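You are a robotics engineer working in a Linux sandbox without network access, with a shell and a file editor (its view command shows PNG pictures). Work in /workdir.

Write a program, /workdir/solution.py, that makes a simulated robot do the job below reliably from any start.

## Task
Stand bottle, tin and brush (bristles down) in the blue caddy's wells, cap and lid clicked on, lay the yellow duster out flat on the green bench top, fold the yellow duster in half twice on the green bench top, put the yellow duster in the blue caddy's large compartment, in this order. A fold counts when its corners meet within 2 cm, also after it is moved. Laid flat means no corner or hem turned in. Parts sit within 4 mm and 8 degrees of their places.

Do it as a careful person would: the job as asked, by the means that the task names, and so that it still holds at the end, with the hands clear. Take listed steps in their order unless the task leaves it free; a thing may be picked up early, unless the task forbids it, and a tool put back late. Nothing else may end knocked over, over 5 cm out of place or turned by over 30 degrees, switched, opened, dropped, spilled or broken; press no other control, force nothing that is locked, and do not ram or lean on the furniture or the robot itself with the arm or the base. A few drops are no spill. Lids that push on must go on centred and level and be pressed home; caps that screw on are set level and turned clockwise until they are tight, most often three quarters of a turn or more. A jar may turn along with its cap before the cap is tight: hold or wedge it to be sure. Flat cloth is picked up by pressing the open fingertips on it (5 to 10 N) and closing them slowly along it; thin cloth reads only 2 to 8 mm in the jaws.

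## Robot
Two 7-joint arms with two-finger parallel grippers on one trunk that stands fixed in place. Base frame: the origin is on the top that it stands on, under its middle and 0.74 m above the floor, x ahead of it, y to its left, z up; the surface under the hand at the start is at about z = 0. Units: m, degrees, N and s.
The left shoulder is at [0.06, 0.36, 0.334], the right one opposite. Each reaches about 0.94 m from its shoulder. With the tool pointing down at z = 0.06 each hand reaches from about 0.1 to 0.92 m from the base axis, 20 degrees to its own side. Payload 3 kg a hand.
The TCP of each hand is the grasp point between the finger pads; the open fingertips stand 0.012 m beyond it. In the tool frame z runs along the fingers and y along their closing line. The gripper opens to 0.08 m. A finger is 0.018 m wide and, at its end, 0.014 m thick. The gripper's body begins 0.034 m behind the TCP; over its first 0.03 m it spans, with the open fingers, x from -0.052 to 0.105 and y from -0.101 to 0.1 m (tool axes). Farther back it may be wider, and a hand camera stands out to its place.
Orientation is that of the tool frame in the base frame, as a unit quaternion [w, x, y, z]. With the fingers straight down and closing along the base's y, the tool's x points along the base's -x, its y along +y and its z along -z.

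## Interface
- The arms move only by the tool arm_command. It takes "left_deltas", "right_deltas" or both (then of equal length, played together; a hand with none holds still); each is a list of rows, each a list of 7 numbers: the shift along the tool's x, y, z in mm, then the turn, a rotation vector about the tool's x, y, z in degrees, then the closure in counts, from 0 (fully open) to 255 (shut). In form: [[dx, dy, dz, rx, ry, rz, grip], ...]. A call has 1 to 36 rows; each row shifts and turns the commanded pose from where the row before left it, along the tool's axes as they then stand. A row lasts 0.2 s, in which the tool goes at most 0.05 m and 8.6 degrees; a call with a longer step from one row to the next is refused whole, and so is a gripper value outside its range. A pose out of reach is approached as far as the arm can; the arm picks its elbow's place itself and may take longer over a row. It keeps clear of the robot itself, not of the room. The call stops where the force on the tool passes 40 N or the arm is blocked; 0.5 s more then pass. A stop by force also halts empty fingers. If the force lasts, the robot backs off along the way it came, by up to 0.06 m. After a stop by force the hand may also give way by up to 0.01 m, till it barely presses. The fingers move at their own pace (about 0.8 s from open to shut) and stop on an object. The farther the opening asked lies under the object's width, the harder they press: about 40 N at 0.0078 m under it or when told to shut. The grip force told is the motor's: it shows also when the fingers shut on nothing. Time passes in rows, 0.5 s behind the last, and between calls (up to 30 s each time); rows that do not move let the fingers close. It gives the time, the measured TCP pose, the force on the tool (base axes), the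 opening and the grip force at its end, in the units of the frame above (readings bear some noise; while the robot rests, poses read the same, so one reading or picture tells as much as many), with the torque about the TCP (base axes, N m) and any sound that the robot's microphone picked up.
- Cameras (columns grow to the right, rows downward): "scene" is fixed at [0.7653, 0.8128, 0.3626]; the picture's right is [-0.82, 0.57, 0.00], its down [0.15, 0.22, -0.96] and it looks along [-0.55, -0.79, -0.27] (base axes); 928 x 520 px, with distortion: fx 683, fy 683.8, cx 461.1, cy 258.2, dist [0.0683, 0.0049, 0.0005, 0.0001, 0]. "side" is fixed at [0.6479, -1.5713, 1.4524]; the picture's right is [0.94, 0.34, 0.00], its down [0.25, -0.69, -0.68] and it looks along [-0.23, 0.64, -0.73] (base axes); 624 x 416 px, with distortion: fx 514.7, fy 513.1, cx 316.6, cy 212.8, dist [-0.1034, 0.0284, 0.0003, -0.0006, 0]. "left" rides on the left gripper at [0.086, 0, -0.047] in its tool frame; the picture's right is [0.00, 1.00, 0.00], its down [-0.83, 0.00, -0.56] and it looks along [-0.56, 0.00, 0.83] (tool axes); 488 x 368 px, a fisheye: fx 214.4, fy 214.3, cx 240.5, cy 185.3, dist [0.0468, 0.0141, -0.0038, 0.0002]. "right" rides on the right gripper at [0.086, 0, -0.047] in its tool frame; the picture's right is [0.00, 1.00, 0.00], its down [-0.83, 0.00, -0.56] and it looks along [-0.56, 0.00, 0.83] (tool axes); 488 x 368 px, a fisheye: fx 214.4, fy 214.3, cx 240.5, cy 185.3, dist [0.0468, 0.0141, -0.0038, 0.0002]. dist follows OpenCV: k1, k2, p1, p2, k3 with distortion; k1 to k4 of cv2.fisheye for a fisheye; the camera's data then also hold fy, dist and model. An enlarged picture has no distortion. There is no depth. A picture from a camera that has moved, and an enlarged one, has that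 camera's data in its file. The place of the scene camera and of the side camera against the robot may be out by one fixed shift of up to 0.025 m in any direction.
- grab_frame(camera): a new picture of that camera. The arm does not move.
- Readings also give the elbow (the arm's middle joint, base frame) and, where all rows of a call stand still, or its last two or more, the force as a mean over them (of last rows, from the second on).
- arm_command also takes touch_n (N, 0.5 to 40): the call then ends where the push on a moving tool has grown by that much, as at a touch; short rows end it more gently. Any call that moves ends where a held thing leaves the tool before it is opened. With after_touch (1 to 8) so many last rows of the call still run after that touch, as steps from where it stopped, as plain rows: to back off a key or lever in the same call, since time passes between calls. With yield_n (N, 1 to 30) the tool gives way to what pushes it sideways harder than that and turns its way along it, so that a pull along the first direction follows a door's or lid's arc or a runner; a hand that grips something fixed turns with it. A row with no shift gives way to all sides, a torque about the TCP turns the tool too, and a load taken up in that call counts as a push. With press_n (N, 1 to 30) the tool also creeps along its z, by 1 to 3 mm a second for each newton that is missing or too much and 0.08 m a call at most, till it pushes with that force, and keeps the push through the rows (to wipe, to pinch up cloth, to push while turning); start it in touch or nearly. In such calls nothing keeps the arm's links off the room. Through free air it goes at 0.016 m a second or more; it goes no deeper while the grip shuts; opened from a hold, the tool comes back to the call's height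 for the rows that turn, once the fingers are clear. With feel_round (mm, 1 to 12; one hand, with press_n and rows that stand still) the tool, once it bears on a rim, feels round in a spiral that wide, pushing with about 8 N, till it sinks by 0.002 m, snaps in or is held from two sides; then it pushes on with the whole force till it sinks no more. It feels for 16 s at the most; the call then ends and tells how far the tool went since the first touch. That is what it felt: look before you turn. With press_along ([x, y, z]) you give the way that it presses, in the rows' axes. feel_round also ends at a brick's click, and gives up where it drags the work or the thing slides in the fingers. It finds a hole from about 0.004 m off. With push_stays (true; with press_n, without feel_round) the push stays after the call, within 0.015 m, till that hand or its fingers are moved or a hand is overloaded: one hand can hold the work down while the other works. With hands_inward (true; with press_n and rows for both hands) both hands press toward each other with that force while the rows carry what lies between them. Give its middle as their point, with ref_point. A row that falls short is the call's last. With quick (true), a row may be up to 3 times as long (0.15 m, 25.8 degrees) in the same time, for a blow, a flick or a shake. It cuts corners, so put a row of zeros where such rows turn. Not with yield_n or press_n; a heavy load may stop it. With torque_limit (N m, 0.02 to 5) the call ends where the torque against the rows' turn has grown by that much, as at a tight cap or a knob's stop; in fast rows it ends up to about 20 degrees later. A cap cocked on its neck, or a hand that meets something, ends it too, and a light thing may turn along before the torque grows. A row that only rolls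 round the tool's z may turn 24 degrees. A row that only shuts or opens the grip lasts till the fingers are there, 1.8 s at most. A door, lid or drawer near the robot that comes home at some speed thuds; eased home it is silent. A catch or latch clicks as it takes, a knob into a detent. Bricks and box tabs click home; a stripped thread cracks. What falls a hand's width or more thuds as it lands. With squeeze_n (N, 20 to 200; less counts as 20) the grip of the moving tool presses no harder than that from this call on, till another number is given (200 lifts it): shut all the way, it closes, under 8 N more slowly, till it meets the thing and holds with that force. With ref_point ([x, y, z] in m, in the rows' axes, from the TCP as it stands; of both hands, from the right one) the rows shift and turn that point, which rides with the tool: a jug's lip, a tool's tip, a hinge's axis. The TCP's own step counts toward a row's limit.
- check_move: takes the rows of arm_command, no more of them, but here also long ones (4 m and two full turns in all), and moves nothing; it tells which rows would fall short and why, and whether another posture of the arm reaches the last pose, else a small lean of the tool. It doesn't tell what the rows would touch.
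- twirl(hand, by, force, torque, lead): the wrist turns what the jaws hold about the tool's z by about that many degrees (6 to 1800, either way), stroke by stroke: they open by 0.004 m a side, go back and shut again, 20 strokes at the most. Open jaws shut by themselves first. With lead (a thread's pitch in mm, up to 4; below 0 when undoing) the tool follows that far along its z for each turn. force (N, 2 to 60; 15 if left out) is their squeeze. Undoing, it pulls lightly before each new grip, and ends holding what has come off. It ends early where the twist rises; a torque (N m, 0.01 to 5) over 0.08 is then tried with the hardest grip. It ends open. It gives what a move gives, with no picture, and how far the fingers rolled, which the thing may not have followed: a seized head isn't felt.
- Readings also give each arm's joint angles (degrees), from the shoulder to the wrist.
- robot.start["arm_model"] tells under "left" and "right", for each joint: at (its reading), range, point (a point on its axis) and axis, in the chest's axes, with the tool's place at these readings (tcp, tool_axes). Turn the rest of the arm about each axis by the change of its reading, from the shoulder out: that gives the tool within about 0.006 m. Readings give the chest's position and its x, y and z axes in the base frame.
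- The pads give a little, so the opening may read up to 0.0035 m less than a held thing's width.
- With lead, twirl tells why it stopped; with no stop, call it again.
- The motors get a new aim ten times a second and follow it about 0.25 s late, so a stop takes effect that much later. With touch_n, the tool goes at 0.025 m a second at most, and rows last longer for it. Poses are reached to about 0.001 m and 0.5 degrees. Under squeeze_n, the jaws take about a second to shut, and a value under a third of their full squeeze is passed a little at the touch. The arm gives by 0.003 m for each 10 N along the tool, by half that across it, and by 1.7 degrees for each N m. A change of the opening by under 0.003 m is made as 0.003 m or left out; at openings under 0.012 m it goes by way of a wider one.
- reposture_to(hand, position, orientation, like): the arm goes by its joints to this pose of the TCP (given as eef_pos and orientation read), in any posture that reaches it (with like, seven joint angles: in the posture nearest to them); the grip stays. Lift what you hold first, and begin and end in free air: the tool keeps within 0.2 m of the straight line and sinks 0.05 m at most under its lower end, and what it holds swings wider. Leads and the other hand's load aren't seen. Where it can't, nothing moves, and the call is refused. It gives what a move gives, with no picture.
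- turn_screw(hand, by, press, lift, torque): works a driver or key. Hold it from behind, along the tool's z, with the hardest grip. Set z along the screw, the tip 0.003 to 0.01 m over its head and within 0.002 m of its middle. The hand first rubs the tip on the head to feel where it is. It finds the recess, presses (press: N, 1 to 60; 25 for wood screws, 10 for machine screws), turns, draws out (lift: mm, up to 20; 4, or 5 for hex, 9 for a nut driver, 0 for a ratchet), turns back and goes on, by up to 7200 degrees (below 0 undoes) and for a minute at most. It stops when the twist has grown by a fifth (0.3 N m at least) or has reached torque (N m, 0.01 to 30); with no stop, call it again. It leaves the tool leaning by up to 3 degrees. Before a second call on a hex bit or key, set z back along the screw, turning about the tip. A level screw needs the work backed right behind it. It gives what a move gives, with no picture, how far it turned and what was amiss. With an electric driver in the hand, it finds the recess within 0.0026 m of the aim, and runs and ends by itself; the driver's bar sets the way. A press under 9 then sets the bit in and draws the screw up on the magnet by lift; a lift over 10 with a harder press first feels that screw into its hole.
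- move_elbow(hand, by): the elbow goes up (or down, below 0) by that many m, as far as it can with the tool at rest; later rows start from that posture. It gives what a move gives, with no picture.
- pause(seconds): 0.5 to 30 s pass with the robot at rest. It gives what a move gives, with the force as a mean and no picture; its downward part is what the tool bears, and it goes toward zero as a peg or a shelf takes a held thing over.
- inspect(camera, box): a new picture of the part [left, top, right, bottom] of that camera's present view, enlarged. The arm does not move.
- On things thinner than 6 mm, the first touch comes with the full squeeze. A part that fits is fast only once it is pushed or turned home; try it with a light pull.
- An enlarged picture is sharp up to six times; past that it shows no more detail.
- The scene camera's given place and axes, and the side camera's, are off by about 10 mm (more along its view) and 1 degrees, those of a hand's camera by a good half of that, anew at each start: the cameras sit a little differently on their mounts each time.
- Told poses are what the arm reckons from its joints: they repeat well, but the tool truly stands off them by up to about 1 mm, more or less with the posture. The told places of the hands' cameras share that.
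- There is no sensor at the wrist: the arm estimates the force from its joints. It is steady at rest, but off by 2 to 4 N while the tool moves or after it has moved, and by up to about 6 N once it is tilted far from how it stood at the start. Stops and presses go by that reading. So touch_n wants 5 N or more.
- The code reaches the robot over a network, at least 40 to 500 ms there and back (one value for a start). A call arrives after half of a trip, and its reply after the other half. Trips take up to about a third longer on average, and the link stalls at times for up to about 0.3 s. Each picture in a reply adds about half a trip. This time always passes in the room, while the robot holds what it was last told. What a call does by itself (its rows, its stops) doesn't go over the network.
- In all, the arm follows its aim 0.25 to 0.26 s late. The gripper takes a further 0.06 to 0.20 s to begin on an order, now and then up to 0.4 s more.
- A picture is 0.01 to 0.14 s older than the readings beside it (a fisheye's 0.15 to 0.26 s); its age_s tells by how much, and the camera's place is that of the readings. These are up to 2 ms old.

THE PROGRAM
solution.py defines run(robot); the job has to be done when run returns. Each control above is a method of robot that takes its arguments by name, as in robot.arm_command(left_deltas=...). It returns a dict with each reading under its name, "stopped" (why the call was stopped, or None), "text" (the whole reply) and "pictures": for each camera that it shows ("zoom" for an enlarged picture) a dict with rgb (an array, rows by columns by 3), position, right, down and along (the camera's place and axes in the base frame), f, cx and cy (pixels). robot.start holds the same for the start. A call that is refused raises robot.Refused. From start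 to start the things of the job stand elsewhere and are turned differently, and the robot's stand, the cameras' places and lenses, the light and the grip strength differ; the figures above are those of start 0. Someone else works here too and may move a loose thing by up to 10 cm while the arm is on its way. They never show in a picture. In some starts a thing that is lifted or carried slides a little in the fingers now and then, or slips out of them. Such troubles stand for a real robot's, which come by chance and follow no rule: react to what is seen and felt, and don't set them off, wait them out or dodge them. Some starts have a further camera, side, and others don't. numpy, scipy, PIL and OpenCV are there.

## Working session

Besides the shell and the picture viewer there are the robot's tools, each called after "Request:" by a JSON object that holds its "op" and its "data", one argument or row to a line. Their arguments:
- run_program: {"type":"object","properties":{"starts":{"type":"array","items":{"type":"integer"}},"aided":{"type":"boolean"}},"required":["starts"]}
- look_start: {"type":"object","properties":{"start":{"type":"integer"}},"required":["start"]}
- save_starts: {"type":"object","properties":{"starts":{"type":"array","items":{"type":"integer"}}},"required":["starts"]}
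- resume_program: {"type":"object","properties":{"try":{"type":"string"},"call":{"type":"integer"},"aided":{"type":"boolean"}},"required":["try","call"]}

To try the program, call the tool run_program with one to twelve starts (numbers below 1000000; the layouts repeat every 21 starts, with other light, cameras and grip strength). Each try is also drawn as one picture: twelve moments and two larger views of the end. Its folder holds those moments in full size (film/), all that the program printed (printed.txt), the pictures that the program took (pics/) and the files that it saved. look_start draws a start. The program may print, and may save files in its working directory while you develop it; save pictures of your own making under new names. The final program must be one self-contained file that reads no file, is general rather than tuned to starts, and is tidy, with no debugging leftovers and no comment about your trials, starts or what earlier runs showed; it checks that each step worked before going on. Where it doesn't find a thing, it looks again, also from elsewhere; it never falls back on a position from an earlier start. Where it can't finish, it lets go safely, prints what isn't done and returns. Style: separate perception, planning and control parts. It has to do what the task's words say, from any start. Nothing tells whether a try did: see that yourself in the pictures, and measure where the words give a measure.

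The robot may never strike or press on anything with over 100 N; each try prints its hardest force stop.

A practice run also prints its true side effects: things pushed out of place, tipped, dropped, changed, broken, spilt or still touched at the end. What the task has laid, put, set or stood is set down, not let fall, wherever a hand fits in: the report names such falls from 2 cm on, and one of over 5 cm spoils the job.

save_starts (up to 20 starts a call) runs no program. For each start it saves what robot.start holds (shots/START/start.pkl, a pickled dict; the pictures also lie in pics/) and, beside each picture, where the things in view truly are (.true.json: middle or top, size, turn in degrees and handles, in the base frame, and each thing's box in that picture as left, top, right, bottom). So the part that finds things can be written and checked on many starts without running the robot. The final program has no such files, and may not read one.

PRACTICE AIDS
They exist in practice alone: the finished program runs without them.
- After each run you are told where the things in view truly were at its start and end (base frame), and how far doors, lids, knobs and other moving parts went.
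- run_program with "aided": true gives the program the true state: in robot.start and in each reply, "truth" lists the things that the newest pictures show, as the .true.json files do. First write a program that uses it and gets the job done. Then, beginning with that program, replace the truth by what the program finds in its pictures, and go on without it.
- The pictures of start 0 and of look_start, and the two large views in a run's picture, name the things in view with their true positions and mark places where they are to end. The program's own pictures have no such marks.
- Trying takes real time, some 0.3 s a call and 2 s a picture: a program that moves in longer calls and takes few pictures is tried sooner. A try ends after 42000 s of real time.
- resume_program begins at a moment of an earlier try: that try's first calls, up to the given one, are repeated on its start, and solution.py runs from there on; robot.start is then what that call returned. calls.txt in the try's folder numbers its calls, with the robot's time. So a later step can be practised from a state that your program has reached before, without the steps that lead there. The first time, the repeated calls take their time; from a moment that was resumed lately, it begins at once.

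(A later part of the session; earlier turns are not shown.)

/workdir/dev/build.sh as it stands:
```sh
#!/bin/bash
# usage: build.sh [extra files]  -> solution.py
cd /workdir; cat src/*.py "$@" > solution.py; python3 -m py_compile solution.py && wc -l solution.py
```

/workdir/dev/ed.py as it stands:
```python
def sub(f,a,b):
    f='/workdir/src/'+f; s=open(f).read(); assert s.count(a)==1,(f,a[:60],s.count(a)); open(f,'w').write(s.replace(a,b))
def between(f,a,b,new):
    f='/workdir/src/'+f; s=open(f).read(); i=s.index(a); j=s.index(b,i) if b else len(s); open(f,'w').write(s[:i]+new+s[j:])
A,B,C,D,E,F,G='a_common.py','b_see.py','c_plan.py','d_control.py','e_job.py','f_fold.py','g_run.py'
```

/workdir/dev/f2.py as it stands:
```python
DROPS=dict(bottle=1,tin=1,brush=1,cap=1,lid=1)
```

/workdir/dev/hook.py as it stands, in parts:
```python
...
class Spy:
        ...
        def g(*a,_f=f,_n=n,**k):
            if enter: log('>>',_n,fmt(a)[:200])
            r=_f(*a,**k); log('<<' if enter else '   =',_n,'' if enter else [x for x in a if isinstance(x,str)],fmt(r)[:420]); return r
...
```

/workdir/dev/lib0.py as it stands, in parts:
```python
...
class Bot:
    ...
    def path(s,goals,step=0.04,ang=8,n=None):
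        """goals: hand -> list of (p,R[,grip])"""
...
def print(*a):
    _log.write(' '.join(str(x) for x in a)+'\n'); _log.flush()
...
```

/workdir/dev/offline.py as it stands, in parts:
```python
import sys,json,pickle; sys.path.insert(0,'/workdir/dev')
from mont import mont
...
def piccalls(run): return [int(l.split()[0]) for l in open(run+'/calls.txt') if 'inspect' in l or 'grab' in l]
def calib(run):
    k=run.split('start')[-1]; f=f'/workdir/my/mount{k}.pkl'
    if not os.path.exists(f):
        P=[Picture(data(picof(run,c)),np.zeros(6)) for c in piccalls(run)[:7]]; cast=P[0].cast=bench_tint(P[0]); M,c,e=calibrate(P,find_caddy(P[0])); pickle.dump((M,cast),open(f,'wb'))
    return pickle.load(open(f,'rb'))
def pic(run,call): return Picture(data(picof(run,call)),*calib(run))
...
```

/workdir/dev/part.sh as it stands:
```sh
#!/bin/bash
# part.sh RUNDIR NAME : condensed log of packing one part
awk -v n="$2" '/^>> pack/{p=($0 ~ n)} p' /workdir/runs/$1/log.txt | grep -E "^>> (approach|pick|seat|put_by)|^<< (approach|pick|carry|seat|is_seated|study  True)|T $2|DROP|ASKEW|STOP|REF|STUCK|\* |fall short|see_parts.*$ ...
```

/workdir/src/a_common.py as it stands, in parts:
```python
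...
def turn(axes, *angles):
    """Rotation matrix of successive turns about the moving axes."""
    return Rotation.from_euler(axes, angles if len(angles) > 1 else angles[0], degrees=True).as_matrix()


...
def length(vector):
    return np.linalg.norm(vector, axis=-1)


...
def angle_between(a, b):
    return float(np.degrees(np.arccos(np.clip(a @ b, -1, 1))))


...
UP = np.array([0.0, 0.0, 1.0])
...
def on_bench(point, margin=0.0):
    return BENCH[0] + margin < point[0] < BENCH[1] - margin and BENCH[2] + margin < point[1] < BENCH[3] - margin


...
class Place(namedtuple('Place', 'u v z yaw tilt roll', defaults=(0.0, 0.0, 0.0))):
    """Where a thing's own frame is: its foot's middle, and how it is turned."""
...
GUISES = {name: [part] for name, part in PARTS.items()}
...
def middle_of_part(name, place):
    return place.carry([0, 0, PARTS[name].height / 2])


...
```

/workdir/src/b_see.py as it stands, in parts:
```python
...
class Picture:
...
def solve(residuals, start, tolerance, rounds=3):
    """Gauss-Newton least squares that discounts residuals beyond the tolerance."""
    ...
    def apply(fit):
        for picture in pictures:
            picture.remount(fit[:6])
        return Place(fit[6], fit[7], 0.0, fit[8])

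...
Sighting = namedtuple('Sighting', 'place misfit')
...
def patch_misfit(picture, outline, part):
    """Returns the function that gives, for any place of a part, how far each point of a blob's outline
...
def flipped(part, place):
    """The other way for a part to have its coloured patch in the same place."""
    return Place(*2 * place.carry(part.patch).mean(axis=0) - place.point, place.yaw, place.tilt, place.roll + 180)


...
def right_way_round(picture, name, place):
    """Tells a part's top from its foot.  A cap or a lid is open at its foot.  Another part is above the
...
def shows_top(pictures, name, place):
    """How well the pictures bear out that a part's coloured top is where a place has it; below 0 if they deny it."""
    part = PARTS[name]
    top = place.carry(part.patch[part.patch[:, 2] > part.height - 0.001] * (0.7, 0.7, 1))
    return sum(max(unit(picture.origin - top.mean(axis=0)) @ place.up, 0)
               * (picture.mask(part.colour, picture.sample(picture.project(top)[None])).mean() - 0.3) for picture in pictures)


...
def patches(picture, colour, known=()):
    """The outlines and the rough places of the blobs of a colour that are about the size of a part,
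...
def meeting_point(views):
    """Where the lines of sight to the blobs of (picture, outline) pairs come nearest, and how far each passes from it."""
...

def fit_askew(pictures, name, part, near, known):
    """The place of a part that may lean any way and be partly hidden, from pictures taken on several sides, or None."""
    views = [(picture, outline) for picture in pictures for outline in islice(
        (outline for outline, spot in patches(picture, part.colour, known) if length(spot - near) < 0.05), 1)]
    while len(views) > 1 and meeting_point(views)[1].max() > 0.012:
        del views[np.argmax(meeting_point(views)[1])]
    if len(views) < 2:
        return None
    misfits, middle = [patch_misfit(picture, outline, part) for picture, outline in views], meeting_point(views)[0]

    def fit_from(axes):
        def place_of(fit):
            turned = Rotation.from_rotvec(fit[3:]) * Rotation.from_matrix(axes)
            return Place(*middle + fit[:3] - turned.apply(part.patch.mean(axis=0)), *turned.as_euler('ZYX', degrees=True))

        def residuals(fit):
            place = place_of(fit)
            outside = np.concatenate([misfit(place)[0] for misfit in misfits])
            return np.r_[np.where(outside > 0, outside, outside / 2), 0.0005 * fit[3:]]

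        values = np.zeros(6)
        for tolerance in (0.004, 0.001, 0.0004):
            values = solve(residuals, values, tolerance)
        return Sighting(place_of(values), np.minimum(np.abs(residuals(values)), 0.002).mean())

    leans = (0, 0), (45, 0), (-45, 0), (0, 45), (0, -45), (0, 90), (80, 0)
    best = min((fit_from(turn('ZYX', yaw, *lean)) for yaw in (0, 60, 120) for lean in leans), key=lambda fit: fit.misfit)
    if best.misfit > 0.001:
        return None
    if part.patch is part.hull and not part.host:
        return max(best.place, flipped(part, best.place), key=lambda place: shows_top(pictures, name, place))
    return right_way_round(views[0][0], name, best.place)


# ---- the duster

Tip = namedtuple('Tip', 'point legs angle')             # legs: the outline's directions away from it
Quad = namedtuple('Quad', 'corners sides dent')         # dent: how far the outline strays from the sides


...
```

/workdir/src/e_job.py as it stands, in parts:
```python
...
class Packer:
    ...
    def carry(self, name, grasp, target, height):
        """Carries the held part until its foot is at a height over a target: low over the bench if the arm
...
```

Request:
{"op": "resume_program", "data": {
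  "try": "107_start67",
  "call": 130,
  "aided": true
}}

```text
start 67: the program ran to its end; ended at 198 s after 93 calls; force stops 0; side effects: none; picture: runs/109_start67/film.png
truly, at the start (base frame, m): spray bottle middle [0.025, 0.18, 0.051], turned 133.0 degrees; polish tin middle [0.111, 0.212, 0.025], turned 133.0 degrees; grille brush middle [0.218, 0.311, 0.025], turned 133.0 degrees; teal cap middle [0.081, 0.135, 0.02], turned 133.0 degrees; red lid middle [0.17, 0.267, 0.014], turned 133.0 degrees; yellow duster middle [0.354, -0.015, 0.019], its own corners [[0.332, -0.123, 0.001], [0.287, -0.022, 0.001], [0.302, -0.011, 0.013], [0.46, -0.025, 0.001]], 25% lying open; green bench top top [0.248, -0.177, 0.0], turned 135.0 degrees; blue caddy's large compartment top [0.636, -0.24, 0.004], turned 135.0 degrees; blue caddy middle [0.608, -0.269, 0.013], turned 135.0 degrees
truly, at the end (base frame, m): spray bottle middle [0.588, -0.394, 0.047], turned 135.0 degrees; polish tin middle [0.543, -0.35, 0.021], turned -9.0 degrees; grille brush middle [0.493, -0.298, 0.021], turned -45.0 degrees; teal cap middle [0.081, 0.135, 0.02], turned 133.0 degrees; red lid middle [0.17, 0.267, 0.014], turned 133.0 degrees; yellow duster middle [0.354, -0.015, 0.019], its own corners [[0.332, -0.123, 0.001], [0.287, -0.022, 0.001], [0.302, -0.011, 0.013], [0.46, -0.025, 0.001]], 25% lying open; green bench top top [0.248, -0.177, 0.0], turned 135.0 degrees; blue caddy's large compartment top [0.636, -0.241, 0.004], turned 135.0 degrees; blue caddy middle [0.608, -0.269, 0.013], turned 135.0 degrees; panel kit board middle [0.405, -0.238, -0.186], turned 135.0 degrees; orange t-shirt middle [0.365, -0.671, 0.044], its own corners (two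 of the hem, then the upper outer ends) [[0.426, -0.599, 0.004], [0.371, -0.692, 0.002], [0.331, -0.523, 0.012], [0.456, -0.665, 0.001]], the middle of its top edge [0.264, -0.727, 0.004], 12% lying open; speaker module middle [0.593, -0.532, -0.172], turned 135.0 degrees
```

```bash
cd /workdir && bash dev/part.sh 109_start67 brush 110 | grep -E "^<<|out of" | uniq | head -30; bash dev/build.sh dev/hook.py dev/f2.py dev/x76.py
```

```text
<< study  True
<< approach  (0.2732, 0.1039, 0.0211, 111.6832, 0, 15, 0.0380)
<< pick  False
<< approach  (0.2737, 0.1064, 0.0149, 82.3023, 15, 0, 0.0500)
<< pick  True
<< carry  (0.1085, 0.3850, 0.0149, 134.6270, 15, 0)
<< approach  (0.1173, 0.3949, 0.0167, 44.0138, 45, 0, 0.0860)
<< pick  True
<< carry  (0.1005, 0.3707, 0.0332, 44.0138, -33, 0)
<< approach  (0.0995, 0.3712, 0.0340, 134.3849, -15, 0, 0.0380)
<< pick  True
<< carry  (0.5596, 0.1377, 0.0380, -0.3730, -15)
<< seat  True
<< is_seated  True
1980 solution.py
```

Request:
{"op": "run_program", "data": {
  "starts": [49,50,51,52,53,54,55,56,57,58,59,60],
  "aided": true
}}

```text
start 49: the program ran to its end; ended at 240 s after 225 calls; force stops 0; side effects: none; picture: runs/110_start49/film.png
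truly, at the start (base frame, m): spray bottle middle [0.016, 0.148, 0.051], turned 136.0 degrees; polish tin middle [0.1, 0.184, 0.025], turned 136.0 degrees; grille brush middle [0.203, 0.289, 0.025], turned 136.0 degrees; teal cap middle [0.074, 0.106, 0.02], turned 136.0 degrees; red lid middle [0.156, 0.241, 0.014], turned 136.0 degrees; yellow duster middle [0.354, -0.015, 0.019], its own corners [[0.332, -0.123, 0.001], [0.287, -0.022, 0.001], [0.302, -0.011, 0.013], [0.46, -0.025, 0.001]], 25% lying open; green bench top top [0.248, -0.177, 0.0], turned 135.0 degrees; blue caddy's large compartment top [0.636, -0.24, 0.004], turned 135.0 degrees; blue caddy middle [0.608, -0.269, 0.013], turned 135.0 degrees
truly, at the end (base frame, m): spray bottle middle [0.588, -0.393, 0.047], turned 135.0 degrees; polish tin middle [0.543, -0.349, 0.021], turned -1.0 degrees; grille brush middle [0.492, -0.297, 0.021], turned -45.0 degrees; teal cap middle [0.588, -0.393, 0.084], turned 141.0 degrees; red lid middle [0.543, -0.349, 0.037], turned 11.0 degrees; yellow duster middle [0.354, -0.015, 0.019], its own corners [[0.332, -0.123, 0.001], [0.287, -0.022, 0.001], [0.302, -0.011, 0.013], [0.46, -0.025, 0.001]], 25% lying open; green bench top top [0.248, -0.177, 0.0], turned 135.0 degrees; blue caddy's large compartment top [0.637, -0.24, 0.004], turned 135.0 degrees; blue caddy middle [0.608, -0.268, 0.013], turned 135.0 degrees; orange t-shirt middle [0.365, -0.671, 0.044], its own corners (two of the hem, then the upper outer ends) [[0.426, -0.599, 0.004], [0.371, -0.692, 0.002], [0.331, -0.523, 0.012], [0.456, -0.665, 0.001]], the middle of its top edge [0.264, -0.727, 0.004], 12% lying open

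start 50: the program ran to its end; ended at 343 s after 312 calls; force stops 1, the hardest at 40 N; side effects: none; picture: runs/110_start50/film.png
truly, at the start (base frame, m): spray bottle middle [0.05, 0.149, 0.051], turned 134.0 degrees; polish tin middle [0.136, 0.182, 0.025], turned 134.0 degrees; grille brush middle [0.241, 0.283, 0.025], turned 134.0 degrees; teal cap middle [0.106, 0.105, 0.02], turned 134.0 degrees; red lid middle [0.194, 0.238, 0.014], turned 134.0 degrees; yellow duster middle [0.354, -0.015, 0.019], its own corners [[0.332, -0.123, 0.001], [0.287, -0.022, 0.001], [0.302, -0.011, 0.013], [0.46, -0.025, 0.001]], 25% lying open; green bench top top [0.248, -0.177, 0.0], turned 135.0 degrees; blue caddy's large compartment top [0.636, -0.24, 0.004], turned 135.0 degrees; blue caddy middle [0.608, -0.269, 0.013], turned 135.0 degrees
truly, at the end (base frame, m): spray bottle middle [0.589, -0.394, 0.047], turned 115.0 degrees; polish tin middle [0.544, -0.35, 0.021], turned 9.0 degrees; grille brush middle [0.491, -0.298, 0.021], turned -45.0 degrees; teal cap middle [0.589, -0.394, 0.084], turned 138.0 degrees; red lid middle [0.544, -0.35, 0.037], turned -21.0 degrees; yellow duster middle [0.354, -0.015, 0.019], its own corners [[0.332, -0.123, 0.001], [0.287, -0.022, 0.001], [0.302, -0.011, 0.013], [0.46, -0.025, 0.001]], 25% lying open; green bench top top [0.248, -0.177, 0.0], turned 135.0 degrees; blue caddy's large compartment top [0.637, -0.24, 0.004], turned 135.0 degrees; blue caddy middle [0.609, -0.269, 0.013], turned 135.0 degrees; reader module middle [0.607, -0.383, -0.172], turned 135.0 degrees; camera module middle [0.525, -0.464, -0.169], turned 135.0 degrees; lens ring middle [0.674, -0.45, -0.181], turned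 135.0 degrees; speaker module middle [0.593, -0.532, -0.172], turned 135.0 degrees; panel kit board middle [0.405, -0.238, -0.186], turned 135.0 degrees; grey terminal plug middle [0.439, -0.573, -0.175], turned 135.0 degrees; orange t-shirt middle [0.365, -0.671, 0.044], its own corners (two of the hem, then the upper outer ends) [[0.426, -0.599, 0.004], [0.371, -0.692, 0.002], [0.331, -0.523, 0.012], [0.456, -0.665, 0.001]], the middle of its top edge [0.264, -0.727, 0.004], 12% lying open

start 51: the program ran to its end; ended at 1230 s after 1427 calls; force stops 3, the hardest at 40 N; side effects: none; picture: runs/110_start51/film.png
truly, at the start (base frame, m): spray bottle middle [0.017, 0.141, 0.051], turned 139.0 degrees; polish tin middle [0.1, 0.182, 0.025], turned 139.0 degrees; grille brush middle [0.196, 0.292, 0.025], turned 139.0 degrees; teal cap middle [0.077, 0.102, 0.02], turned 139.0 degrees; red lid middle [0.153, 0.242, 0.014], turned 139.0 degrees; yellow duster middle [0.354, -0.015, 0.019], its own corners [[0.332, -0.123, 0.001], [0.287, -0.022, 0.001], [0.302, -0.011, 0.013], [0.46, -0.025, 0.001]], 25% lying open; green bench top top [0.248, -0.177, 0.0], turned 135.0 degrees; blue caddy's large compartment top [0.636, -0.24, 0.004], turned 135.0 degrees; blue caddy middle [0.608, -0.269, 0.013], turned 135.0 degrees
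truly, at the end (base frame, m): spray bottle middle [0.594, -0.394, 0.047], turned 142.0 degrees; polish tin middle [0.406, -0.538, 0.024], turned 87.0 degrees; grille brush middle [0.495, -0.299, 0.021], turned 135.0 degrees; teal cap middle [0.594, -0.394, 0.084], turned 137.0 degrees; red lid middle [0.44, -0.466, 0.006], turned 113.0 degrees; yellow duster middle [0.354, -0.015, 0.019], its own corners [[0.332, -0.123, 0.001], [0.287, -0.022, 0.001], [0.302, -0.011, 0.013], [0.46, -0.025, 0.001]], 25% lying open; green bench top top [0.248, -0.177, 0.0], turned 135.0 degrees; blue caddy's large compartment top [0.641, -0.241, 0.004], turned 136.0 degrees; orange t-shirt middle [0.365, -0.671, 0.044], its own corners (two of the hem, then the upper outer ends) [[0.426, -0.599, 0.004], [0.371, -0.692, 0.002], [0.331, -0.523, 0.012], [0.456, -0.665, 0.001]], the middle of its top edge [0.264, -0.727, 0.004], 12% lying open; blue caddy middle [0.613, -0.27, 0.013], turned 136.0 degrees; controller kit board middle [0.202, -0.442, -0.186], turned 135.0 degrees; lock relay middle [0.393, -0.739, -0.171], turned 135.0 degrees

start 52: the program ran to its end; ended at 438 s after 339 calls; force stops 0; side effects: none; picture: runs/110_start52/film.png
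truly, at the start (base frame, m): spray bottle middle [0.02, 0.147, 0.051], turned 135.0 degrees; polish tin middle [0.105, 0.183, 0.025], turned 135.0 degrees; grille brush middle [0.208, 0.286, 0.025], turned 135.0 degrees; teal cap middle [0.078, 0.104, 0.02], turned 135.0 degrees; red lid middle [0.161, 0.239, 0.014], turned 135.0 degrees; yellow duster middle [0.354, -0.015, 0.019], its own corners [[0.332, -0.123, 0.001], [0.287, -0.022, 0.001], [0.302, -0.011, 0.013], [0.46, -0.025, 0.001]], 25% lying open; green bench top top [0.248, -0.177, 0.0], turned 135.0 degrees; blue caddy's large compartment top [0.636, -0.24, 0.004], turned 135.0 degrees; blue caddy middle [0.608, -0.269, 0.013], turned 135.0 degrees
truly, at the end (base frame, m): spray bottle middle [0.59, -0.392, 0.047], turned 138.0 degrees; polish tin middle [0.546, -0.348, 0.021], turned -14.0 degrees; grille brush middle [0.492, -0.296, 0.021], turned -44.0 degrees; teal cap middle [0.59, -0.392, 0.084], turned 138.0 degrees; red lid middle [0.546, -0.348, 0.037], turned 21.0 degrees; yellow duster middle [0.354, -0.015, 0.019], its own corners [[0.332, -0.123, 0.001], [0.287, -0.022, 0.001], [0.302, -0.011, 0.013], [0.46, -0.025, 0.001]], 25% lying open; green bench top top [0.248, -0.177, 0.0], turned 135.0 degrees; blue caddy's large compartment top [0.638, -0.238, 0.004], turned 135.0 degrees; blue caddy middle [0.609, -0.267, 0.013], turned 135.0 degrees; orange t-shirt middle [0.365, -0.671, 0.044], its own corners (two of the hem, then the upper outer ends) [[0.426, -0.599, 0.004], [0.371, -0.692, 0.002], [0.331, -0.523, 0.012], [0.456, -0.665, 0.001]], the middle of its top edge [0.264, -0.727, 0.004], 12% lying open

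start 53: the program ran to its end; ended at 314 s after 303 calls; force stops 0; side effects: none; picture: runs/110_start53/film.png
truly, at the start (base frame, m): spray bottle middle [0.005, 0.155, 0.051], turned 130.0 degrees; polish tin middle [0.092, 0.184, 0.025], turned 130.0 degrees; grille brush middle [0.204, 0.278, 0.025], turned 130.0 degrees; teal cap middle [0.058, 0.108, 0.02], turned 130.0 degrees; red lid middle [0.153, 0.235, 0.014], turned 130.0 degrees; yellow duster middle [0.354, -0.015, 0.019], its own corners [[0.332, -0.123, 0.001], [0.287, -0.022, 0.001], [0.302, -0.011, 0.013], [0.46, -0.025, 0.001]], 25% lying open; green bench top top [0.248, -0.177, 0.0], turned 135.0 degrees; blue caddy's large compartment top [0.636, -0.24, 0.004], turned 135.0 degrees; blue caddy middle [0.608, -0.269, 0.013], turned 135.0 degrees
truly, at the end (base frame, m): spray bottle middle [0.588, -0.394, 0.047], turned 130.0 degrees; polish tin middle [0.544, -0.35, 0.021], turned -3.0 degrees; grille brush middle [0.49, -0.297, 0.021], turned 135.0 degrees; teal cap middle [0.588, -0.394, 0.084], turned 131.0 degrees; red lid middle [0.544, -0.35, 0.037], turned -6.0 degrees; yellow duster middle [0.354, -0.015, 0.019], its own corners [[0.332, -0.123, 0.001], [0.287, -0.022, 0.001], [0.302, -0.011, 0.013], [0.46, -0.025, 0.001]], 25% lying open; green bench top top [0.248, -0.177, 0.0], turned 135.0 degrees; blue caddy's large compartment top [0.636, -0.24, 0.004], turned 135.0 degrees; blue caddy middle [0.608, -0.269, 0.013], turned 135.0 degrees; orange t-shirt middle [0.365, -0.671, 0.044], its own corners (two of the hem, then the upper outer ends) [[0.426, -0.599, 0.004], [0.371, -0.692, 0.002], [0.331, -0.523, 0.012], [0.456, -0.665, 0.001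]], the middle of its top edge [0.264, -0.727, 0.004], 12% lying open; panel kit board middle [0.405, -0.238, -0.186], turned 135.0 degrees
truly, parts that move: brown postal box inner wall turns from 90 (shut) to 0 (open) degrees: 0 at the start, 0 to 0 on the way, 0 at the end

start 54: the program ran to its end; ended at 298 s after 277 calls; force stops 0; side effects: none; picture: runs/110_start54/film.png
truly, at the start (base frame, m): spray bottle middle [0.048, 0.15, 0.051], turned 135.0 degrees; polish tin middle [0.132, 0.185, 0.025], turned 135.0 degrees; grille brush middle [0.235, 0.289, 0.025], turned 135.0 degrees; teal cap middle [0.105, 0.107, 0.02], turned 135.0 degrees; red lid middle [0.189, 0.242, 0.014], turned 135.0 degrees; yellow duster middle [0.354, -0.015, 0.019], its own corners [[0.332, -0.123, 0.001], [0.287, -0.022, 0.001], [0.302, -0.011, 0.013], [0.46, -0.025, 0.001]], 25% lying open; green bench top top [0.248, -0.177, 0.0], turned 135.0 degrees; blue caddy's large compartment top [0.636, -0.24, 0.004], turned 135.0 degrees; blue caddy middle [0.608, -0.269, 0.013], turned 135.0 degrees
truly, at the end (base frame, m): spray bottle middle [0.587, -0.393, 0.047], turned 128.0 degrees; polish tin middle [0.542, -0.349, 0.021], turned 16.0 degrees; grille brush middle [0.492, -0.297, 0.021], turned -45.0 degrees; teal cap middle [0.587, -0.393, 0.084], turned 134.0 degrees; red lid middle [0.542, -0.349, 0.037], turned -8.0 degrees; yellow duster middle [0.354, -0.015, 0.019], its own corners [[0.332, -0.123, 0.001], [0.287, -0.022, 0.001], [0.302, -0.011, 0.013], [0.46, -0.025, 0.001]], 25% lying open; green bench top top [0.248, -0.177, 0.0], turned 135.0 degrees; blue caddy's large compartment top [0.636, -0.24, 0.004],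 turned 135.0 degrees; blue caddy middle [0.608, -0.268, 0.013], turned 135.0 degrees; orange t-shirt middle [0.365, -0.671, 0.044], its own corners (two of the hem, then the upper outer ends) [[0.426, -0.599, 0.004], [0.371, -0.692, 0.002], [0.331, -0.523, 0.012], [0.456, -0.665, 0.001]], the middle of its top edge [0.264, -0.727, 0.004], 12% lying open; panel kit board middle [0.405, -0.238, -0.186], turned 135.0 degrees

start 55: the program ran to its end; ended at 528 s after 398 calls; force stops 0; side effects: none; picture: runs/110_start55/film.png
truly, at the start (base frame, m): spray bottle middle [0.029, 0.163, 0.051], turned 135.0 degrees; polish tin middle [0.113, 0.199, 0.025], turned 135.0 degrees; grille brush middle [0.216, 0.303, 0.025], turned 135.0 degrees; teal cap middle [0.086, 0.12, 0.02], turned 135.0 degrees; red lid middle [0.169, 0.256, 0.014], turned 135.0 degrees; yellow duster middle [0.354, -0.015, 0.019], its own corners [[0.332, -0.123, 0.001], [0.287, -0.022, 0.001], [0.302, -0.011, 0.013], [0.46, -0.025, 0.001]], 25% lying open; green bench top top [0.247, -0.177, 0.0], turned 135.0 degrees; blue caddy's large compartment top [0.636, -0.24, 0.004], turned 135.0 degrees; blue caddy middle [0.608, -0.269, 0.013], turned 135.0 degrees
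truly, at the end (base frame, m): spray bottle middle [0.588, -0.395, 0.047], turned 48.0 degrees; polish tin middle [0.544, -0.35, 0.021], turned -5.0 degrees; grille brush middle [0.492, -0.298, 0.021], turned 135.0 degrees; teal cap middle [0.588, -0.395, 0.084], turned 126.0 degrees; red lid middle [0.544, -0.35, 0.037], turned 9.0 degrees; yellow duster middle [0.354, -0.015, 0.019], its own corners [[0.332, -0.123, 0.001], [0.287, -0.022, 0.001], [0.302, -0.011, 0.013], [0.46, -0.025, 0.001]], 25% lying open; green bench top top [0.247, -0.177, 0.0], turned 135.0 degrees; blue caddy's large compartment top [0.636, -0.241, 0.004], turned 135.0 degrees; blue caddy middle [0.608, -0.269, 0.013], turned 135.0 degrees; reader module middle [0.607, -0.383, -0.172], turned 135.0 degrees; lens ring middle [0.674, -0.45, -0.181], turned 135.0 degrees; side rail middle [0.44, -0.203, -0.172], turned 135.0 degrees; side rail middle [0.476, -0.167, -0.172], turned -45.0 degrees; panel kit board middle [0.405, -0.238, -0.186], turned 135.0 degrees; orange t-shirt middle [0.365, -0.671, 0.044], its own corners (two of the hem, then the upper outer ends) [[0.425, -0.599, 0.004], [0.371, -0.692, 0.002], [0.331, -0.524, 0.012], [0.456, -0.665, 0.001]], the middle of its top edge [0.264, -0.727, 0.004], 12% lying open
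truly, parts that move: brown postal box left front ear turns from 90 (shut) to 0 (open) degrees: -0 at the start, -0 to -0 on the way, -0 at the end; brown postal box inner wall turns from 90 (shut) to 0 (open) degrees: 0 at the start, 0 to 0 on the way, 0 at the end; brown postal box wall top turns from 90 (shut) to 0 (open) degrees: -0 at the start, -0 to -0 on the way, -0 at the end; brown postal box front wall turns from 90 (shut) to 0 (open) degrees: -0 at the start, -0 to -0 on the way, -0 at the end; brown postal box right front ear turns from 90 (shut) to 0 (open) degrees: -0 at the start, -0 to -0 on the way, -0 at the end

start 56: the program ran to its end; ended at 353 s after 383 calls; force stops 2, the hardest at 44 N; side effects: none; picture: runs/110_start56/film.png
truly, at the start (base frame, m): spray bottle middle [0.011, 0.156, 0.051], turned 132.0 degrees; polish tin middle [0.097, 0.187, 0.025], turned 132.0 degrees; grille brush middle [0.207, 0.284, 0.025], turned 132.0 degrees; teal cap middle [0.065, 0.11, 0.02], turned 132.0 degrees; red lid middle [0.157, 0.24, 0.014], turned 132.0 degrees; yellow duster middle [0.354, -0.015, 0.019], its own corners [[0.332, -0.123, 0.001], [0.287, -0.022, 0.001], [0.302, -0.011, 0.013], [0.46, -0.025, 0.001]], 25% lying open; green bench top top [0.247, -0.177, 0.0], turned 135.0 degrees; blue caddy's large compartment top [0.636, -0.24, 0.004], turned 135.0 degrees; blue caddy middle [0.608, -0.269, 0.013], turned 135.0 degrees
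truly, at the end (base frame, m): spray bottle middle [0.589, -0.393, 0.047], turned 142.0 degrees; polish tin middle [0.545, -0.35, 0.021], turned -24.0 degrees; grille brush middle [0.492, -0.296, 0.021], turned 135.0 degrees; teal cap middle [0.589, -0.393, 0.084], turned 159.0 degrees; red lid middle [0.545, -0.35, 0.037], turned -24.0 degrees; yellow duster middle [0.354, -0.015, 0.019], its own corners [[0.332, -0.123, 0.001], [0.287, -0.022, 0.001], [0.302, -0.011, 0.013], [0.46, -0.025, 0.001]], 25% lying open; green bench top top [0.247, -0.177, 0.0], turned 135.0 degrees; blue caddy's large compartment top [0.637, -0.24, 0.004], turned 135.0 degrees; blue caddy middle [0.609, -0.268, 0.013], turned 135.0 degrees; camera module middle [0.525, -0.465, -0.169], turned 135.0 degrees; speaker module middle [0.593, -0.532, -0.172], turned 135.0 degrees; orange t-shirt middle [0.365, -0.671, 0.044], its own corners (two of the hem, then the upper outer ends) [[0.425, -0.599, 0.004], [0.371, -0.692, 0.002], [0.331, -0.524, 0.012], [0.456, -0.665, 0.001]], the middle of its top edge [0.264, -0.727, 0.004], 12% lying open; panel kit board middle [0.405, -0.238, -0.186], turned 135.0 degrees; grey terminal plug middle [0.438, -0.573, -0.175], turned 135.0 degrees; green terminal plug middle [0.499, -0.633, -0.175], turned 135.0 degrees

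start 57: the program ran to its end; ended at 391 s after 413 calls; force stops 1, the hardest at 40 N; side effects: none; picture: runs/110_start57/film.png
truly, at the start (base frame, m): spray bottle middle [0.037, 0.163, 0.051], turned 131.0 degrees; polish tin middle [0.124, 0.192, 0.025], turned 131.0 degrees; grille brush middle [0.234, 0.289, 0.025], turned 131.0 degrees; teal cap middle [0.092, 0.116, 0.02], turned 131.0 degrees; red lid middle [0.184, 0.245, 0.014], turned 131.0 degrees; yellow duster middle [0.354, -0.015, 0.019], its own corners [[0.332, -0.123, 0.001], [0.287, -0.022, 0.001], [0.302, -0.011, 0.013], [0.46, -0.025, 0.001]], 25% lying open; green bench top top [0.247, -0.177, 0.0], turned 135.0 degrees; blue caddy's large compartment top [0.636, -0.24, 0.004], turned 135.0 degrees; blue caddy middle [0.608, -0.269, 0.013], turned 135.0 degrees
truly, at the end (base frame, m): spray bottle middle [0.589, -0.395, 0.047], turned 129.0 degrees; polish tin middle [0.544, -0.351, 0.021], turned -22.0 degrees; grille brush middle [0.492, -0.297, 0.021], turned -45.0 degrees; teal cap middle [0.589, -0.395, 0.084], turned 117.0 degrees; red lid middle [0.544, -0.351, 0.037], turned -12.0 degrees; yellow duster middle [0.354, -0.015, 0.019], its own corners [[0.332, -0.123, 0.001], [0.287, -0.022, 0.001], [0.302, -0.011, 0.013], [0.46, -0.025, 0.001]], 25% lying open; green bench top top [0.247, -0.177, 0.0], turned 135.0 degrees; blue caddy's large compartment top [0.637, -0.241, 0.004], turned 135.0 degrees; blue caddy middle [0.609, -0.269, 0.013], turned 135.0 degrees; speaker module middle [0.593, -0.532, -0.172], turned 135.0 degrees; orange t-shirt middle [0.365, -0.671, 0.044], its own corners (two of the hem, then the upper outer ends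) [[0.425, -0.599, 0.004], [0.371, -0.692, 0.002], [0.331, -0.524, 0.012], [0.456, -0.665, 0.001]], the middle of its top edge [0.264, -0.727, 0.004], 12% lying open; panel kit board middle [0.405, -0.238, -0.186], turned 135.0 degrees

start 58: the program ran to its end; ended at 356 s after 344 calls; force stops 0; side effects: none; picture: runs/110_start58/film.png
truly, at the start (base frame, m): spray bottle middle [0.029, 0.181, 0.051], turned 127.0 degrees; polish tin middle [0.118, 0.205, 0.025], turned 127.0 degrees; grille brush middle [0.235, 0.292, 0.025], turned 127.0 degrees; teal cap middle [0.08, 0.131, 0.02], turned 127.0 degrees; red lid middle [0.182, 0.253, 0.014], turned 127.0 degrees; yellow duster middle [0.354, -0.015, 0.019], its own corners [[0.332, -0.123, 0.001], [0.287, -0.022, 0.001], [0.302, -0.011, 0.013], [0.46, -0.025, 0.001]], 25% lying open; green bench top top [0.247, -0.177, 0.0], turned 135.0 degrees; blue caddy's large compartment top [0.636, -0.24, 0.004], turned 135.0 degrees; blue caddy middle [0.608, -0.269, 0.013], turned 135.0 degrees
truly, at the end (base frame, m): spray bottle middle [0.588, -0.394, 0.047], turned 126.0 degrees; polish tin middle [0.543, -0.35, 0.021], turned -8.0 degrees; grille brush middle [0.49, -0.297, 0.021], turned -44.0 degrees; teal cap middle [0.588, -0.394, 0.084], turned 122.0 degrees; red lid middle [0.543, -0.35, 0.037], turned -40.0 degrees; yellow duster middle [0.354, -0.015, 0.019], its own corners [[0.332, -0.123, 0.001], [0.287, -0.022, 0.001], [0.302, -0.011, 0.013], [0.46, -0.025, 0.001]], 25% lying open; green bench top top [0.247, -0.177, 0.0], turned 135.0 degrees; blue caddy's large compartment top [0.636, -0.24, 0.004], turned 135.0 degrees; blue caddy middle [0.608,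 -0.269, 0.013], turned 135.0 degrees; speaker module middle [0.593, -0.532, -0.172], turned 135.0 degrees; orange t-shirt middle [0.365, -0.671, 0.044], its own corners (two of the hem, then the upper outer ends) [[0.425, -0.599, 0.004], [0.371, -0.692, 0.002], [0.331, -0.524, 0.012], [0.456, -0.665, 0.001]], the middle of its top edge [0.264, -0.727, 0.004], 12% lying open; panel kit board middle [0.405, -0.238, -0.186], turned 135.0 degrees; green terminal plug middle [0.499, -0.633, -0.175], turned 135.0 degrees

start 59: the program ran to its end; ended at 262 s after 268 calls; force stops 0; side effects: none; picture: runs/110_start59/film.png
truly, at the start (base frame, m): spray bottle middle [0.04, 0.148, 0.051], turned 136.0 degrees; polish tin middle [0.124, 0.184, 0.025], turned 136.0 degrees; grille brush middle [0.226, 0.289, 0.025], turned 136.0 degrees; teal cap middle [0.097, 0.105, 0.02], turned 136.0 degrees; red lid middle [0.18, 0.241, 0.014], turned 136.0 degrees; yellow duster middle [0.354, -0.015, 0.019], its own corners [[0.332, -0.123, 0.001], [0.287, -0.022, 0.001], [0.302, -0.011, 0.013], [0.46, -0.025, 0.001]], 25% lying open; green bench top top [0.248, -0.177, 0.0], turned 135.0 degrees; blue caddy's large compartment top [0.636, -0.24, 0.004], turned 135.0 degrees; blue caddy middle [0.608, -0.269, 0.013], turned 135.0 degrees
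truly, at the end (base frame, m): spray bottle middle [0.588, -0.394, 0.047], turned 136.0 degrees; polish tin middle [0.545, -0.35, 0.021], turned -11.0 degrees; grille brush middle [0.493, -0.297, 0.021], turned 135.0 degrees; teal cap middle [0.588, -0.394, 0.084], turned 137.0 degrees; red lid middle [0.545, -0.35, 0.037], turned -14.0 degrees; yellow duster middle [0.354, -0.015, 0.019], its own corners [[0.332, -0.123, 0.001], [0.287, -0.022, 0.001], [0.302, -0.011, 0.013], [0.46, -0.025, 0.001]], 25% lying open; green bench top top [0.248, -0.177, 0.0], turned 135.0 degrees; blue caddy's large compartment top [0.637, -0.24, 0.004], turned 135.0 degrees; blue caddy middle [0.608, -0.269, 0.013], turned 135.0 degrees; orange t-shirt middle [0.365, -0.671, 0.044], its own corners (two of the hem, then the upper outer ends) [[0.426, -0.599, 0.004], [0.371, -0.692, 0.002], [0.331, -0.523, 0.012], [0.456, -0.665, 0.001]], the middle of its top edge [0.264, -0.727, 0.004], 12% lying open; panel kit board middle [0.405, -0.238, -0.186], turned 135.0 degrees

start 60: the program ran to its end; ended at 431 s after 329 calls; force stops 1, the hardest at 40 N; side effects: none; picture: runs/110_start60/film.png
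truly, at the start (base frame, m): spray bottle middle [0.033, 0.167, 0.051], turned 137.0 degrees; polish tin middle [0.116, 0.205, 0.025], turned 137.0 degrees; grille brush middle [0.217, 0.311, 0.025], turned 137.0 degrees; teal cap middle [0.091, 0.126, 0.02], turned 137.0 degrees; red lid middle [0.171, 0.263, 0.014], turned 137.0 degrees; yellow duster middle [0.354, -0.015, 0.019], its own corners [[0.332, -0.123, 0.001], [0.287, -0.022, 0.001], [0.302, -0.011, 0.013], [0.46, -0.025, 0.001]], 25% lying open; green bench top top [0.248, -0.177, 0.0], turned 135.0 degrees; blue caddy's large compartment top [0.636, -0.24, 0.004], turned 135.0 degrees; blue caddy middle [0.608, -0.269, 0.013], turned 135.0 degrees
truly, at the end (base frame, m): spray bottle middle [0.583, -0.398, 0.047], turned 135.0 degrees; polish tin middle [0.539, -0.352, 0.021], turned 7.0 degrees; grille brush middle [0.489, -0.299, 0.021], turned -47.0 degrees; teal cap middle [0.583, -0.398, 0.084], turned 161.0 degrees; red lid middle [0.539, -0.352, 0.037], turned -119.0 degrees; yellow duster middle [0.354, -0.015, 0.019], its own corners [[0.332, -0.123, 0.001], [0.287, -0.022, 0.001], [0.302, -0.011, 0.013], [0.46, -0.025, 0.001]], 25% lying open; green bench top top [0.248, -0.177, 0.0], turned 135.0 degrees; blue caddy's large compartment top [0.636, -0.246, 0.004], turned 133.0 degrees; blue caddy middle [0.607, -0.273, 0.013], turned 133.0 degrees; speaker module middle [0.593, -0.532, -0.172], turned 135.0 degrees; orange t-shirt middle [0.365, -0.671, 0.044], its own corners (two of the hem, then the upper outer ends) [[0.426, -0.599, 0.004], [0.371, -0.692, 0.002], [0.331, -0.523, 0.012], [0.456, -0.665, 0.001]], the middle of its top edge [0.264, -0.727, 0.004], 12% lying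 open; panel kit board middle [0.405, -0.238, -0.186], turned 135.0 degrees; green terminal plug middle [0.499, -0.633, -0.175], turned 135.0 degrees
```

```bash
cd /workdir && grep -c DROP runs/110_*/log.txt | tr '\n' ' '; bash dev/part.sh 110_start51 tin 130 | grep -v "check (" | uniq | head -64
```

```text
runs/110_start49/log.txt:5 runs/110_start50/log.txt:5 runs/110_start51/log.txt:5 runs/110_start52/log.txt:5 runs/110_start53/log.txt:5 runs/110_start54/log.txt:5 runs/110_start55/log.txt:5 runs/110_start56/log.txt:5 runs/110_start57/log.txt:5 runs/110_start58/log.txt:5 runs/110_start59/log.txt:5 runs/110_start60/log.txt:5 >> approach
#63 t60.3 w261 swing r [0.0622 0.2    0.1702] [175.9 -15.   -0.1] F [2. 1. 0.] gap 0.046 gf 0 q [ -1   5  74 147  19  25 -75]
{tin:(-0.0584, 0.1996, 0.0080, 0)}
{tin:(-0.0587, 0.1995, 0.0080, 0)}
<< approach  (-0.0587, 0.1995, 0.0440, 175.7954, -15, 0, 0.0640)
>> pick
T tin [-0.058   0.1994  0.037 ] yaw 139.0 tilt 0
<< pick  True
>> seat
DROP tin 25 of 28 [0.604  0.1095 0.1003]
T tin [0.5289 0.0453 0.059 ] yaw 23.0 tilt 0
T tin [0.5749 0.0573 0.024 ] yaw -46.0 tilt 90
<< carry  None
>> put_by
<< seat  False
ASKEW tin steel [0.9162 0.0607 0.0105] tilt 133 true [0.5749 0.0573 0.024 ] 90
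<< study  True
>> approach
#91 t90.5 w375 swing r [0.9284 0.061  0.1697] [ 68.4 -14.8  -0.5] F [-2.  1.  1.] gap 0.08 gf 0 q [-42  32  21 103   0  36 -49]
<< approach  (0.9184, 0.0611, 0.0179, 178.3948, 45, 0, 0.0640)
>> pick
<< pick  False
ASKEW tin steel [0.5766 0.0603 0.0163] tilt 101 true [0.5749 0.0573 0.024 ] 90
<< study  True
>> approach
<< approach  (0.5766, 0.0603, 0.0163, 107.5377, 15, 0, 0.0500)
>> pick
T tin [0.5763 0.0587 0.024 ] yaw -39.0 tilt 90
STOP stopped in row 6 (right hand): the force on the tool passed its limit at 40 N (the readings are from
T tin [0.5756 0.0594 0.024 ] yaw -32.0 tilt 90
T tin [0.5749 0.0587 0.036 ] yaw -32.0 tilt 90
STOP stopped in row 4 (right hand): the force on the tool changed by as much as was asked
T tin [0.5756 0.0594 0.024 ] yaw -30.0 tilt 90
<< pick  False
ASKEW tin steel [0.5742 0.0593 0.0212] tilt 92 true [0.5756 0.0594 0.024 ] 90
<< study  True
>> approach
<< approach  (0.5767, 0.0577, 0.0287, 11.4696, 15, -15, 0.0500)
>> pick
STOP stopped in row 5 (right hand): the force on the tool changed by as much as was asked
T tin [0.5756 0.0594 0.037 ] yaw -58.0 tilt 106
<< pick  True
>> put_by
T tin [ 0.5968 -0.017   0.043 ] yaw -116.0 tilt 91
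<< carry  (0.5977, -0.0222, 0.0334, 104.9760, -33, 0)
T tin [ 0.5954 -0.017   0.026 ] yaw -116.0 tilt 91
T tin [ 0.5961 -0.0219  0.024 ] yaw -119.0 tilt 90
{tin:(-0.1912, 0.0685, 0.0320, 84.3027, 90), cap:(0.0005, 0.1204, 0.0080, 0)}
>> approach
#267 t237.2 w971 swing r [-0.0747  0.1992  0.1698] [-165.   -14.9   -0.1] F [-1.  1.  0.] gap 0.062 gf 0 q [ 31  21  53 131  -6  3
#279 t241.2 w994 swing r [-0.0754  0.2002  0.1696] [-165.1  -15.    -0.1] F [-0.  0.  1.] gap 0.062 gf 0 q [ 31  22  53 130  -6  3
<< approach  None
{tin:(0.5798, -0.0268, 0.0240, 15.8968, 90)}
ASKEW tin cream [ 0.5901 -0.02    0.0398] tilt 61 true [ 0.5961 -0.0219  0.024 ] 90
<< study  True
>> approach
<< approach  (0.5915, -0.0258, 0.0431, 100.4639, -15, 0, 0.0640)
>> pick
T tin [ 0.5897 -0.0226  0.036 ] yaw -123.0 tilt 91
STOP stopped in row 5 (right hand): the force on the tool changed by as much as was asked
T tin [ 0.5904 -0.0233  0.024 ] yaw -122.0 tilt 91
T tin [ 0.5904 -0.0233  0.024 ] yaw -124.0 tilt 90
<< pick  False
ASKEW tin steel [ 0.8891  0.0765 -0.0122] tilt 54 true [ 0.5904 -0.0233  0.024 ] 90
```

```bash
cd /workdir/dev && cat > /tmp/e1.py <<'E'
import sys; sys.path.insert(0,'/workdir/dev')
from ed import *
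between(B,"def fit_askew(","# ---- the duster",'''def fit_askew(pictures, name, part, near, known):
    """The place of a part that may lean any way and be partly hidden, from pictures taken on several sides, or None.
    Lying flat on the bench is the likelier account where it fits about as well."""
    views = [(picture, outline) for picture in pictures for outline in islice(
        (outline for outline, spot in patches(picture, part.colour, known) if length(spot - near) < 0.05), 1)]
    while len(views) > 1 and meeting_point(views)[1].max() > 0.012:
        del views[np.argmax(meeting_point(views)[1])]
    if len(views) < 2:
        return None
    misfits, middle = [patch_misfit(picture, outline, part) for picture, outline in views], meeting_point(views)[0]

    def fit_from(axes, lying=False):
        def place_of(fit):
            turned = Rotation.from_rotvec(fit[3:] * (not lying, not lying, 1)) * Rotation.from_matrix(axes)
            place = Place(*middle + fit[:3] - turned.apply(part.patch.mean(axis=0)), *turned.as_euler('ZYX', degrees=True))
            return place._replace(z=part.width / 2) if lying else place

        def residuals(fit):
            place = place_of(fit)
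            outside = np.concatenate([misfit(place)[0] for misfit in misfits])
            return np.r_[np.where(outside > 0, outside, outside / 2), 0.0005 * fit[3:]]

        values = np.zeros(6)
        for tolerance in (0.004, 0.001, 0.0004):
            values = solve(residuals, values, tolerance)
        return Sighting(place_of(values), np.minimum(np.abs(residuals(values)), 0.002).mean() * (0.75 if lying else 1))

    leans = (0, 0), (45, 0), (-45, 0), (0, 45), (0, -45), (0, 90), (80, 0)
    fits = [fit_from(turn('ZYX', yaw, *lean)) for yaw in (0, 60, 120) for lean in leans]
    fits += [fit_from(turn('ZX', yaw, 90), lying=True) for yaw in range(0, 180, 45) if name != 'lid']
    place, misfit = min(fits, key=lambda fit: fit.misfit)
    if misfit > 0.001 or not on_bench(place.point, 0.02) or place.carry(part.patch)[:, 2].min() < -0.012:
        return None
    if part.patch is part.hull and not part.host:
        return max(place, flipped(part, place), key=lambda way: shows_top(pictures, name, way))
    return right_way_round(views[0][0], name, place)


''')
E
python3 /tmp/e1.py; cd /workdir; cat > my/t4.py <<'E'
import sys,re,time; sys.path.insert(0,'/workdir/dev')
from offline import *
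from multiprocessing import Pool
cases=[]
for log in sorted(glob.glob('/workdir/runs/110*/log.txt')+glob.glob('/workdir/runs/107*/log.txt')):
    run=os.path.dirname(log); L=open(log).read().split('\n'); last={}
    for i,l in enumerate(L):
        m=re.match(r'\s*T (\w+) \[(.*?)\] yaw (\S+) tilt (\S+)',l)
        if m: last[m.group(1)]=(float(m.group(3)),float(m.group(4)))
        m=re.match(r'\s*ASKEW (\w+) (\w+) \[(.*?)\] tilt (\S+) true \[(.*?)\] (\S+)',l)
        if m:
            cs=[int(x.split('#')[1].split()[0]) for x in L[i-16:i] if re.match(r'\s*#\d+ inspect',x)][-4:]
            cases.append((run,cs,m.group(1),m.group(2),np.array(m.group(3).split(),float),float(m.group(4)),np.array(m.group(5).split(),float),float(m.group(6))))
for c in cases: calib(c[0])
def f(c):
    run,cs,name,col,old,ot,true,tt=c
    V=[pic(run,k) for k in cs]; g=[g for g in GUISES[name] if g.colour==col][0]
    near=np.array([old[0],old[1],.03])
    p=fit_askew(V,name,g,near,[])
    return '%s %s %s true tilt %d | old %.0f mm %d | new %s'%(run[-11:],name,col,tt,1000*length(old-true),ot,p and '%.0f mm %d'%(1000*length(middle_of_part(name,p)-true),angle_between(p.up,UP)))
with Pool(8) as P:
    for r in P.map(f,cases): print(r)
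E
timeout 570 python3 my/t4.py 2>&1 | grep -v -i warn | cut -c1-100
```

```text
107_start61 tin cream true tilt 15 | old 1 mm 15 | new 1 mm 14
107_start61 cap teal true tilt 0 | old 1 mm 15 | new 1 mm 15
107_start61 lid red true tilt 29 | old 2 mm 27 | new 2 mm 26
107_start63 lid red true tilt 0 | old 1 mm 2 | new 1 mm 2
107_start64 tin steel true tilt 90 | old 4 mm 91 | new 4 mm 90
107_start64 lid red true tilt 62 | old 1 mm 61 | new 1 mm 60
107_start66 bottle teal true tilt 70 | old 2 mm 72 | new 2 mm 71
107_start66 tin steel true tilt 90 | old 4 mm 92 | new 2 mm 90
107_start68 cap teal true tilt 180 | old 3 mm 175 | new 2 mm 175
107_start71 bottle teal true tilt 0 | old 2 mm 1 | new 2 mm 0
107_start72 bottle teal true tilt 90 | old 3 mm 89 | new 2 mm 90
107_start72 tin cream true tilt 0 | old 1 mm 1 | new 1 mm 1
107_start72 brush wood true tilt 90 | old 108 mm 73 | new None
107_start72 brush wood true tilt 90 | old 16 mm 111 | new 2 mm 90
110_start50 tin cream true tilt 0 | old 1 mm 1 | new 1 mm 0
110_start51 tin steel true tilt 90 | old 342 mm 133 | new None
110_start51 tin steel true tilt 90 | old 8 mm 101 | new None
110_start51 tin steel true tilt 90 | old 3 mm 92 | new None
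110_start51 tin cream true tilt 90 | old 17 mm 61 | new None
110_start51 tin steel true tilt 90 | old 317 mm 54 | new None
110_start51 tin cream true tilt 90 | old 34 mm 84 | new 148 mm 44
110_start51 tin cream true tilt 90 | old 34 mm 85 | new None
110_start51 tin cream true tilt 90 | old 34 mm 84 | new None
110_start51 tin steel true tilt 91 | old 331 mm 53 | new None
110_start51 tin steel true tilt 91 | old 587 mm 134 | new None
110_start51 brush wood true tilt 90 | old 17 mm 108 | new None
110_start51 brush wood true tilt 90 | old 2 mm 75 | new None
110_start51 brush wood true tilt 90 | old 18 mm 114 | new None
110_start51 brush wood true tilt 90 | old 16 mm 104 | new None
110_start51 brush wood true tilt 90 | old 1 mm 74 | new None
110_start52 bottle teal true tilt 0 | old 1 mm 1 | new 1 mm 1
110_start52 lid red true tilt 0 | old 1 mm 1 | new 1 mm 0
110_start53 bottle teal true tilt 0 | old 2 mm 1 | new 2 mm 0
110_start53 cap teal true tilt 0 | old 2 mm 3 | new 2 mm 2
110_start53 lid red true tilt 0 | old 1 mm 2 | new 1 mm 1
110_start55 bottle teal true tilt 90 | old 2 mm 90 | new 0 mm 89
110_start55 tin cream true tilt 0 | old 2 mm 1 | new 1 mm 1
110_start55 brush wood true tilt 53 | old 1 mm 50 | new 1 mm 49
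110_start55 cap teal true tilt 0 | old 3 mm 18 | new 3 mm 18
110_start56 lid red true tilt 0 | old 2 mm 2 | new 2 mm 2
110_start57 tin cream true tilt 0 | old 30 mm 166 | new 30 mm 166
110_start57 lid red true tilt 0 | old 2 mm 1 | new 2 mm 1
110_start58 brush wood true tilt 90 | old 2 mm 77 | new 2 mm 89
110_start58 lid red true tilt 50 | old 1 mm 49 | new 2 mm 48
110_start59 bottle teal true tilt 0 | old 1 mm 1 | new 1 mm 0
110_start60 lid red true tilt 180 | old 2 mm 178 | new 2 mm 178
110_start60 lid red true tilt 122 | old 0 mm 124 | new 0 mm 124
110_start60 lid red true tilt 123 | old 1 mm 125 | new 0 mm 124
110_start60 lid red true tilt 115 | old 1 mm 63 | new 1 mm 62
```

```bash
cd /workdir && cat > my/t5.py <<'E'
exec(open('/workdir/my/t4.py').read().split('def f(c)')[0])
cs=[c for c in cases if 'start51' in c[0]]
print(len(piccalls(cs[0][0])),len(glob.glob(cs[0][0]+'/pics/*.png')), sorted(os.listdir(cs[0][0]+'/pics'))[-3:])
for c in cs: print(c[1],c[2],c[3])
print(calib(cs[0][0]), pickle.load(open('/workdir/my/station51.pkl','rb'))[:2])
E
python3 my/t5.py 2>&1 | cut -c1-200; ls runs/110_start51/pics | sed -n '200,206p;1380,1386p' | tr '\n' ' '
```

```text
829 833 ['998_zoom.png', '999_zoom.json', '999_zoom.png']
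[84, 86, 88, 90] tin steel
[192, 194, 196, 198] tin steel
[231, 233, 235, 237] tin steel
[414, 416, 418, 420] tin cream
[479, 481, 483, 485] tin steel
[578, 580, 582, 584] tin cream
[701, 703, 705, 707] tin cream
[809, 811, 813, 815] tin cream
[878, 880, 882, 884] tin steel
[909, 911, 913, 915] tin steel
[960, 962, 964, 966] brush wood
[984, 986, 988, 990] brush wood
[1009, 1011, 1013, 1015] brush wood
[1039, 1041, 1043, 1045] brush wood
[1066, 1068, 1070, 1072] brush wood
(array([ 0.0024, -0.0012,  0.0045, -0.0092,  0.0069, -0.0078]), array([-0.3074, -0.155 ], dtype=float32)) (array([ 0.0024, -0.0012,  0.0045, -0.0092,  0.0069, -0.0078]), array([-0.3074, -0.155 ], dtyp
1068_zoom.png 1069_right.json 1069_right.png 106_zoom.json 106_zoom.png 1070_zoom.json 1070_zoom.png 776_zoom.png 777_zoom.json 777_zoom.png 778_zoom.json 778_zoom.png 779_zoom.json 779_zoom.png 
```

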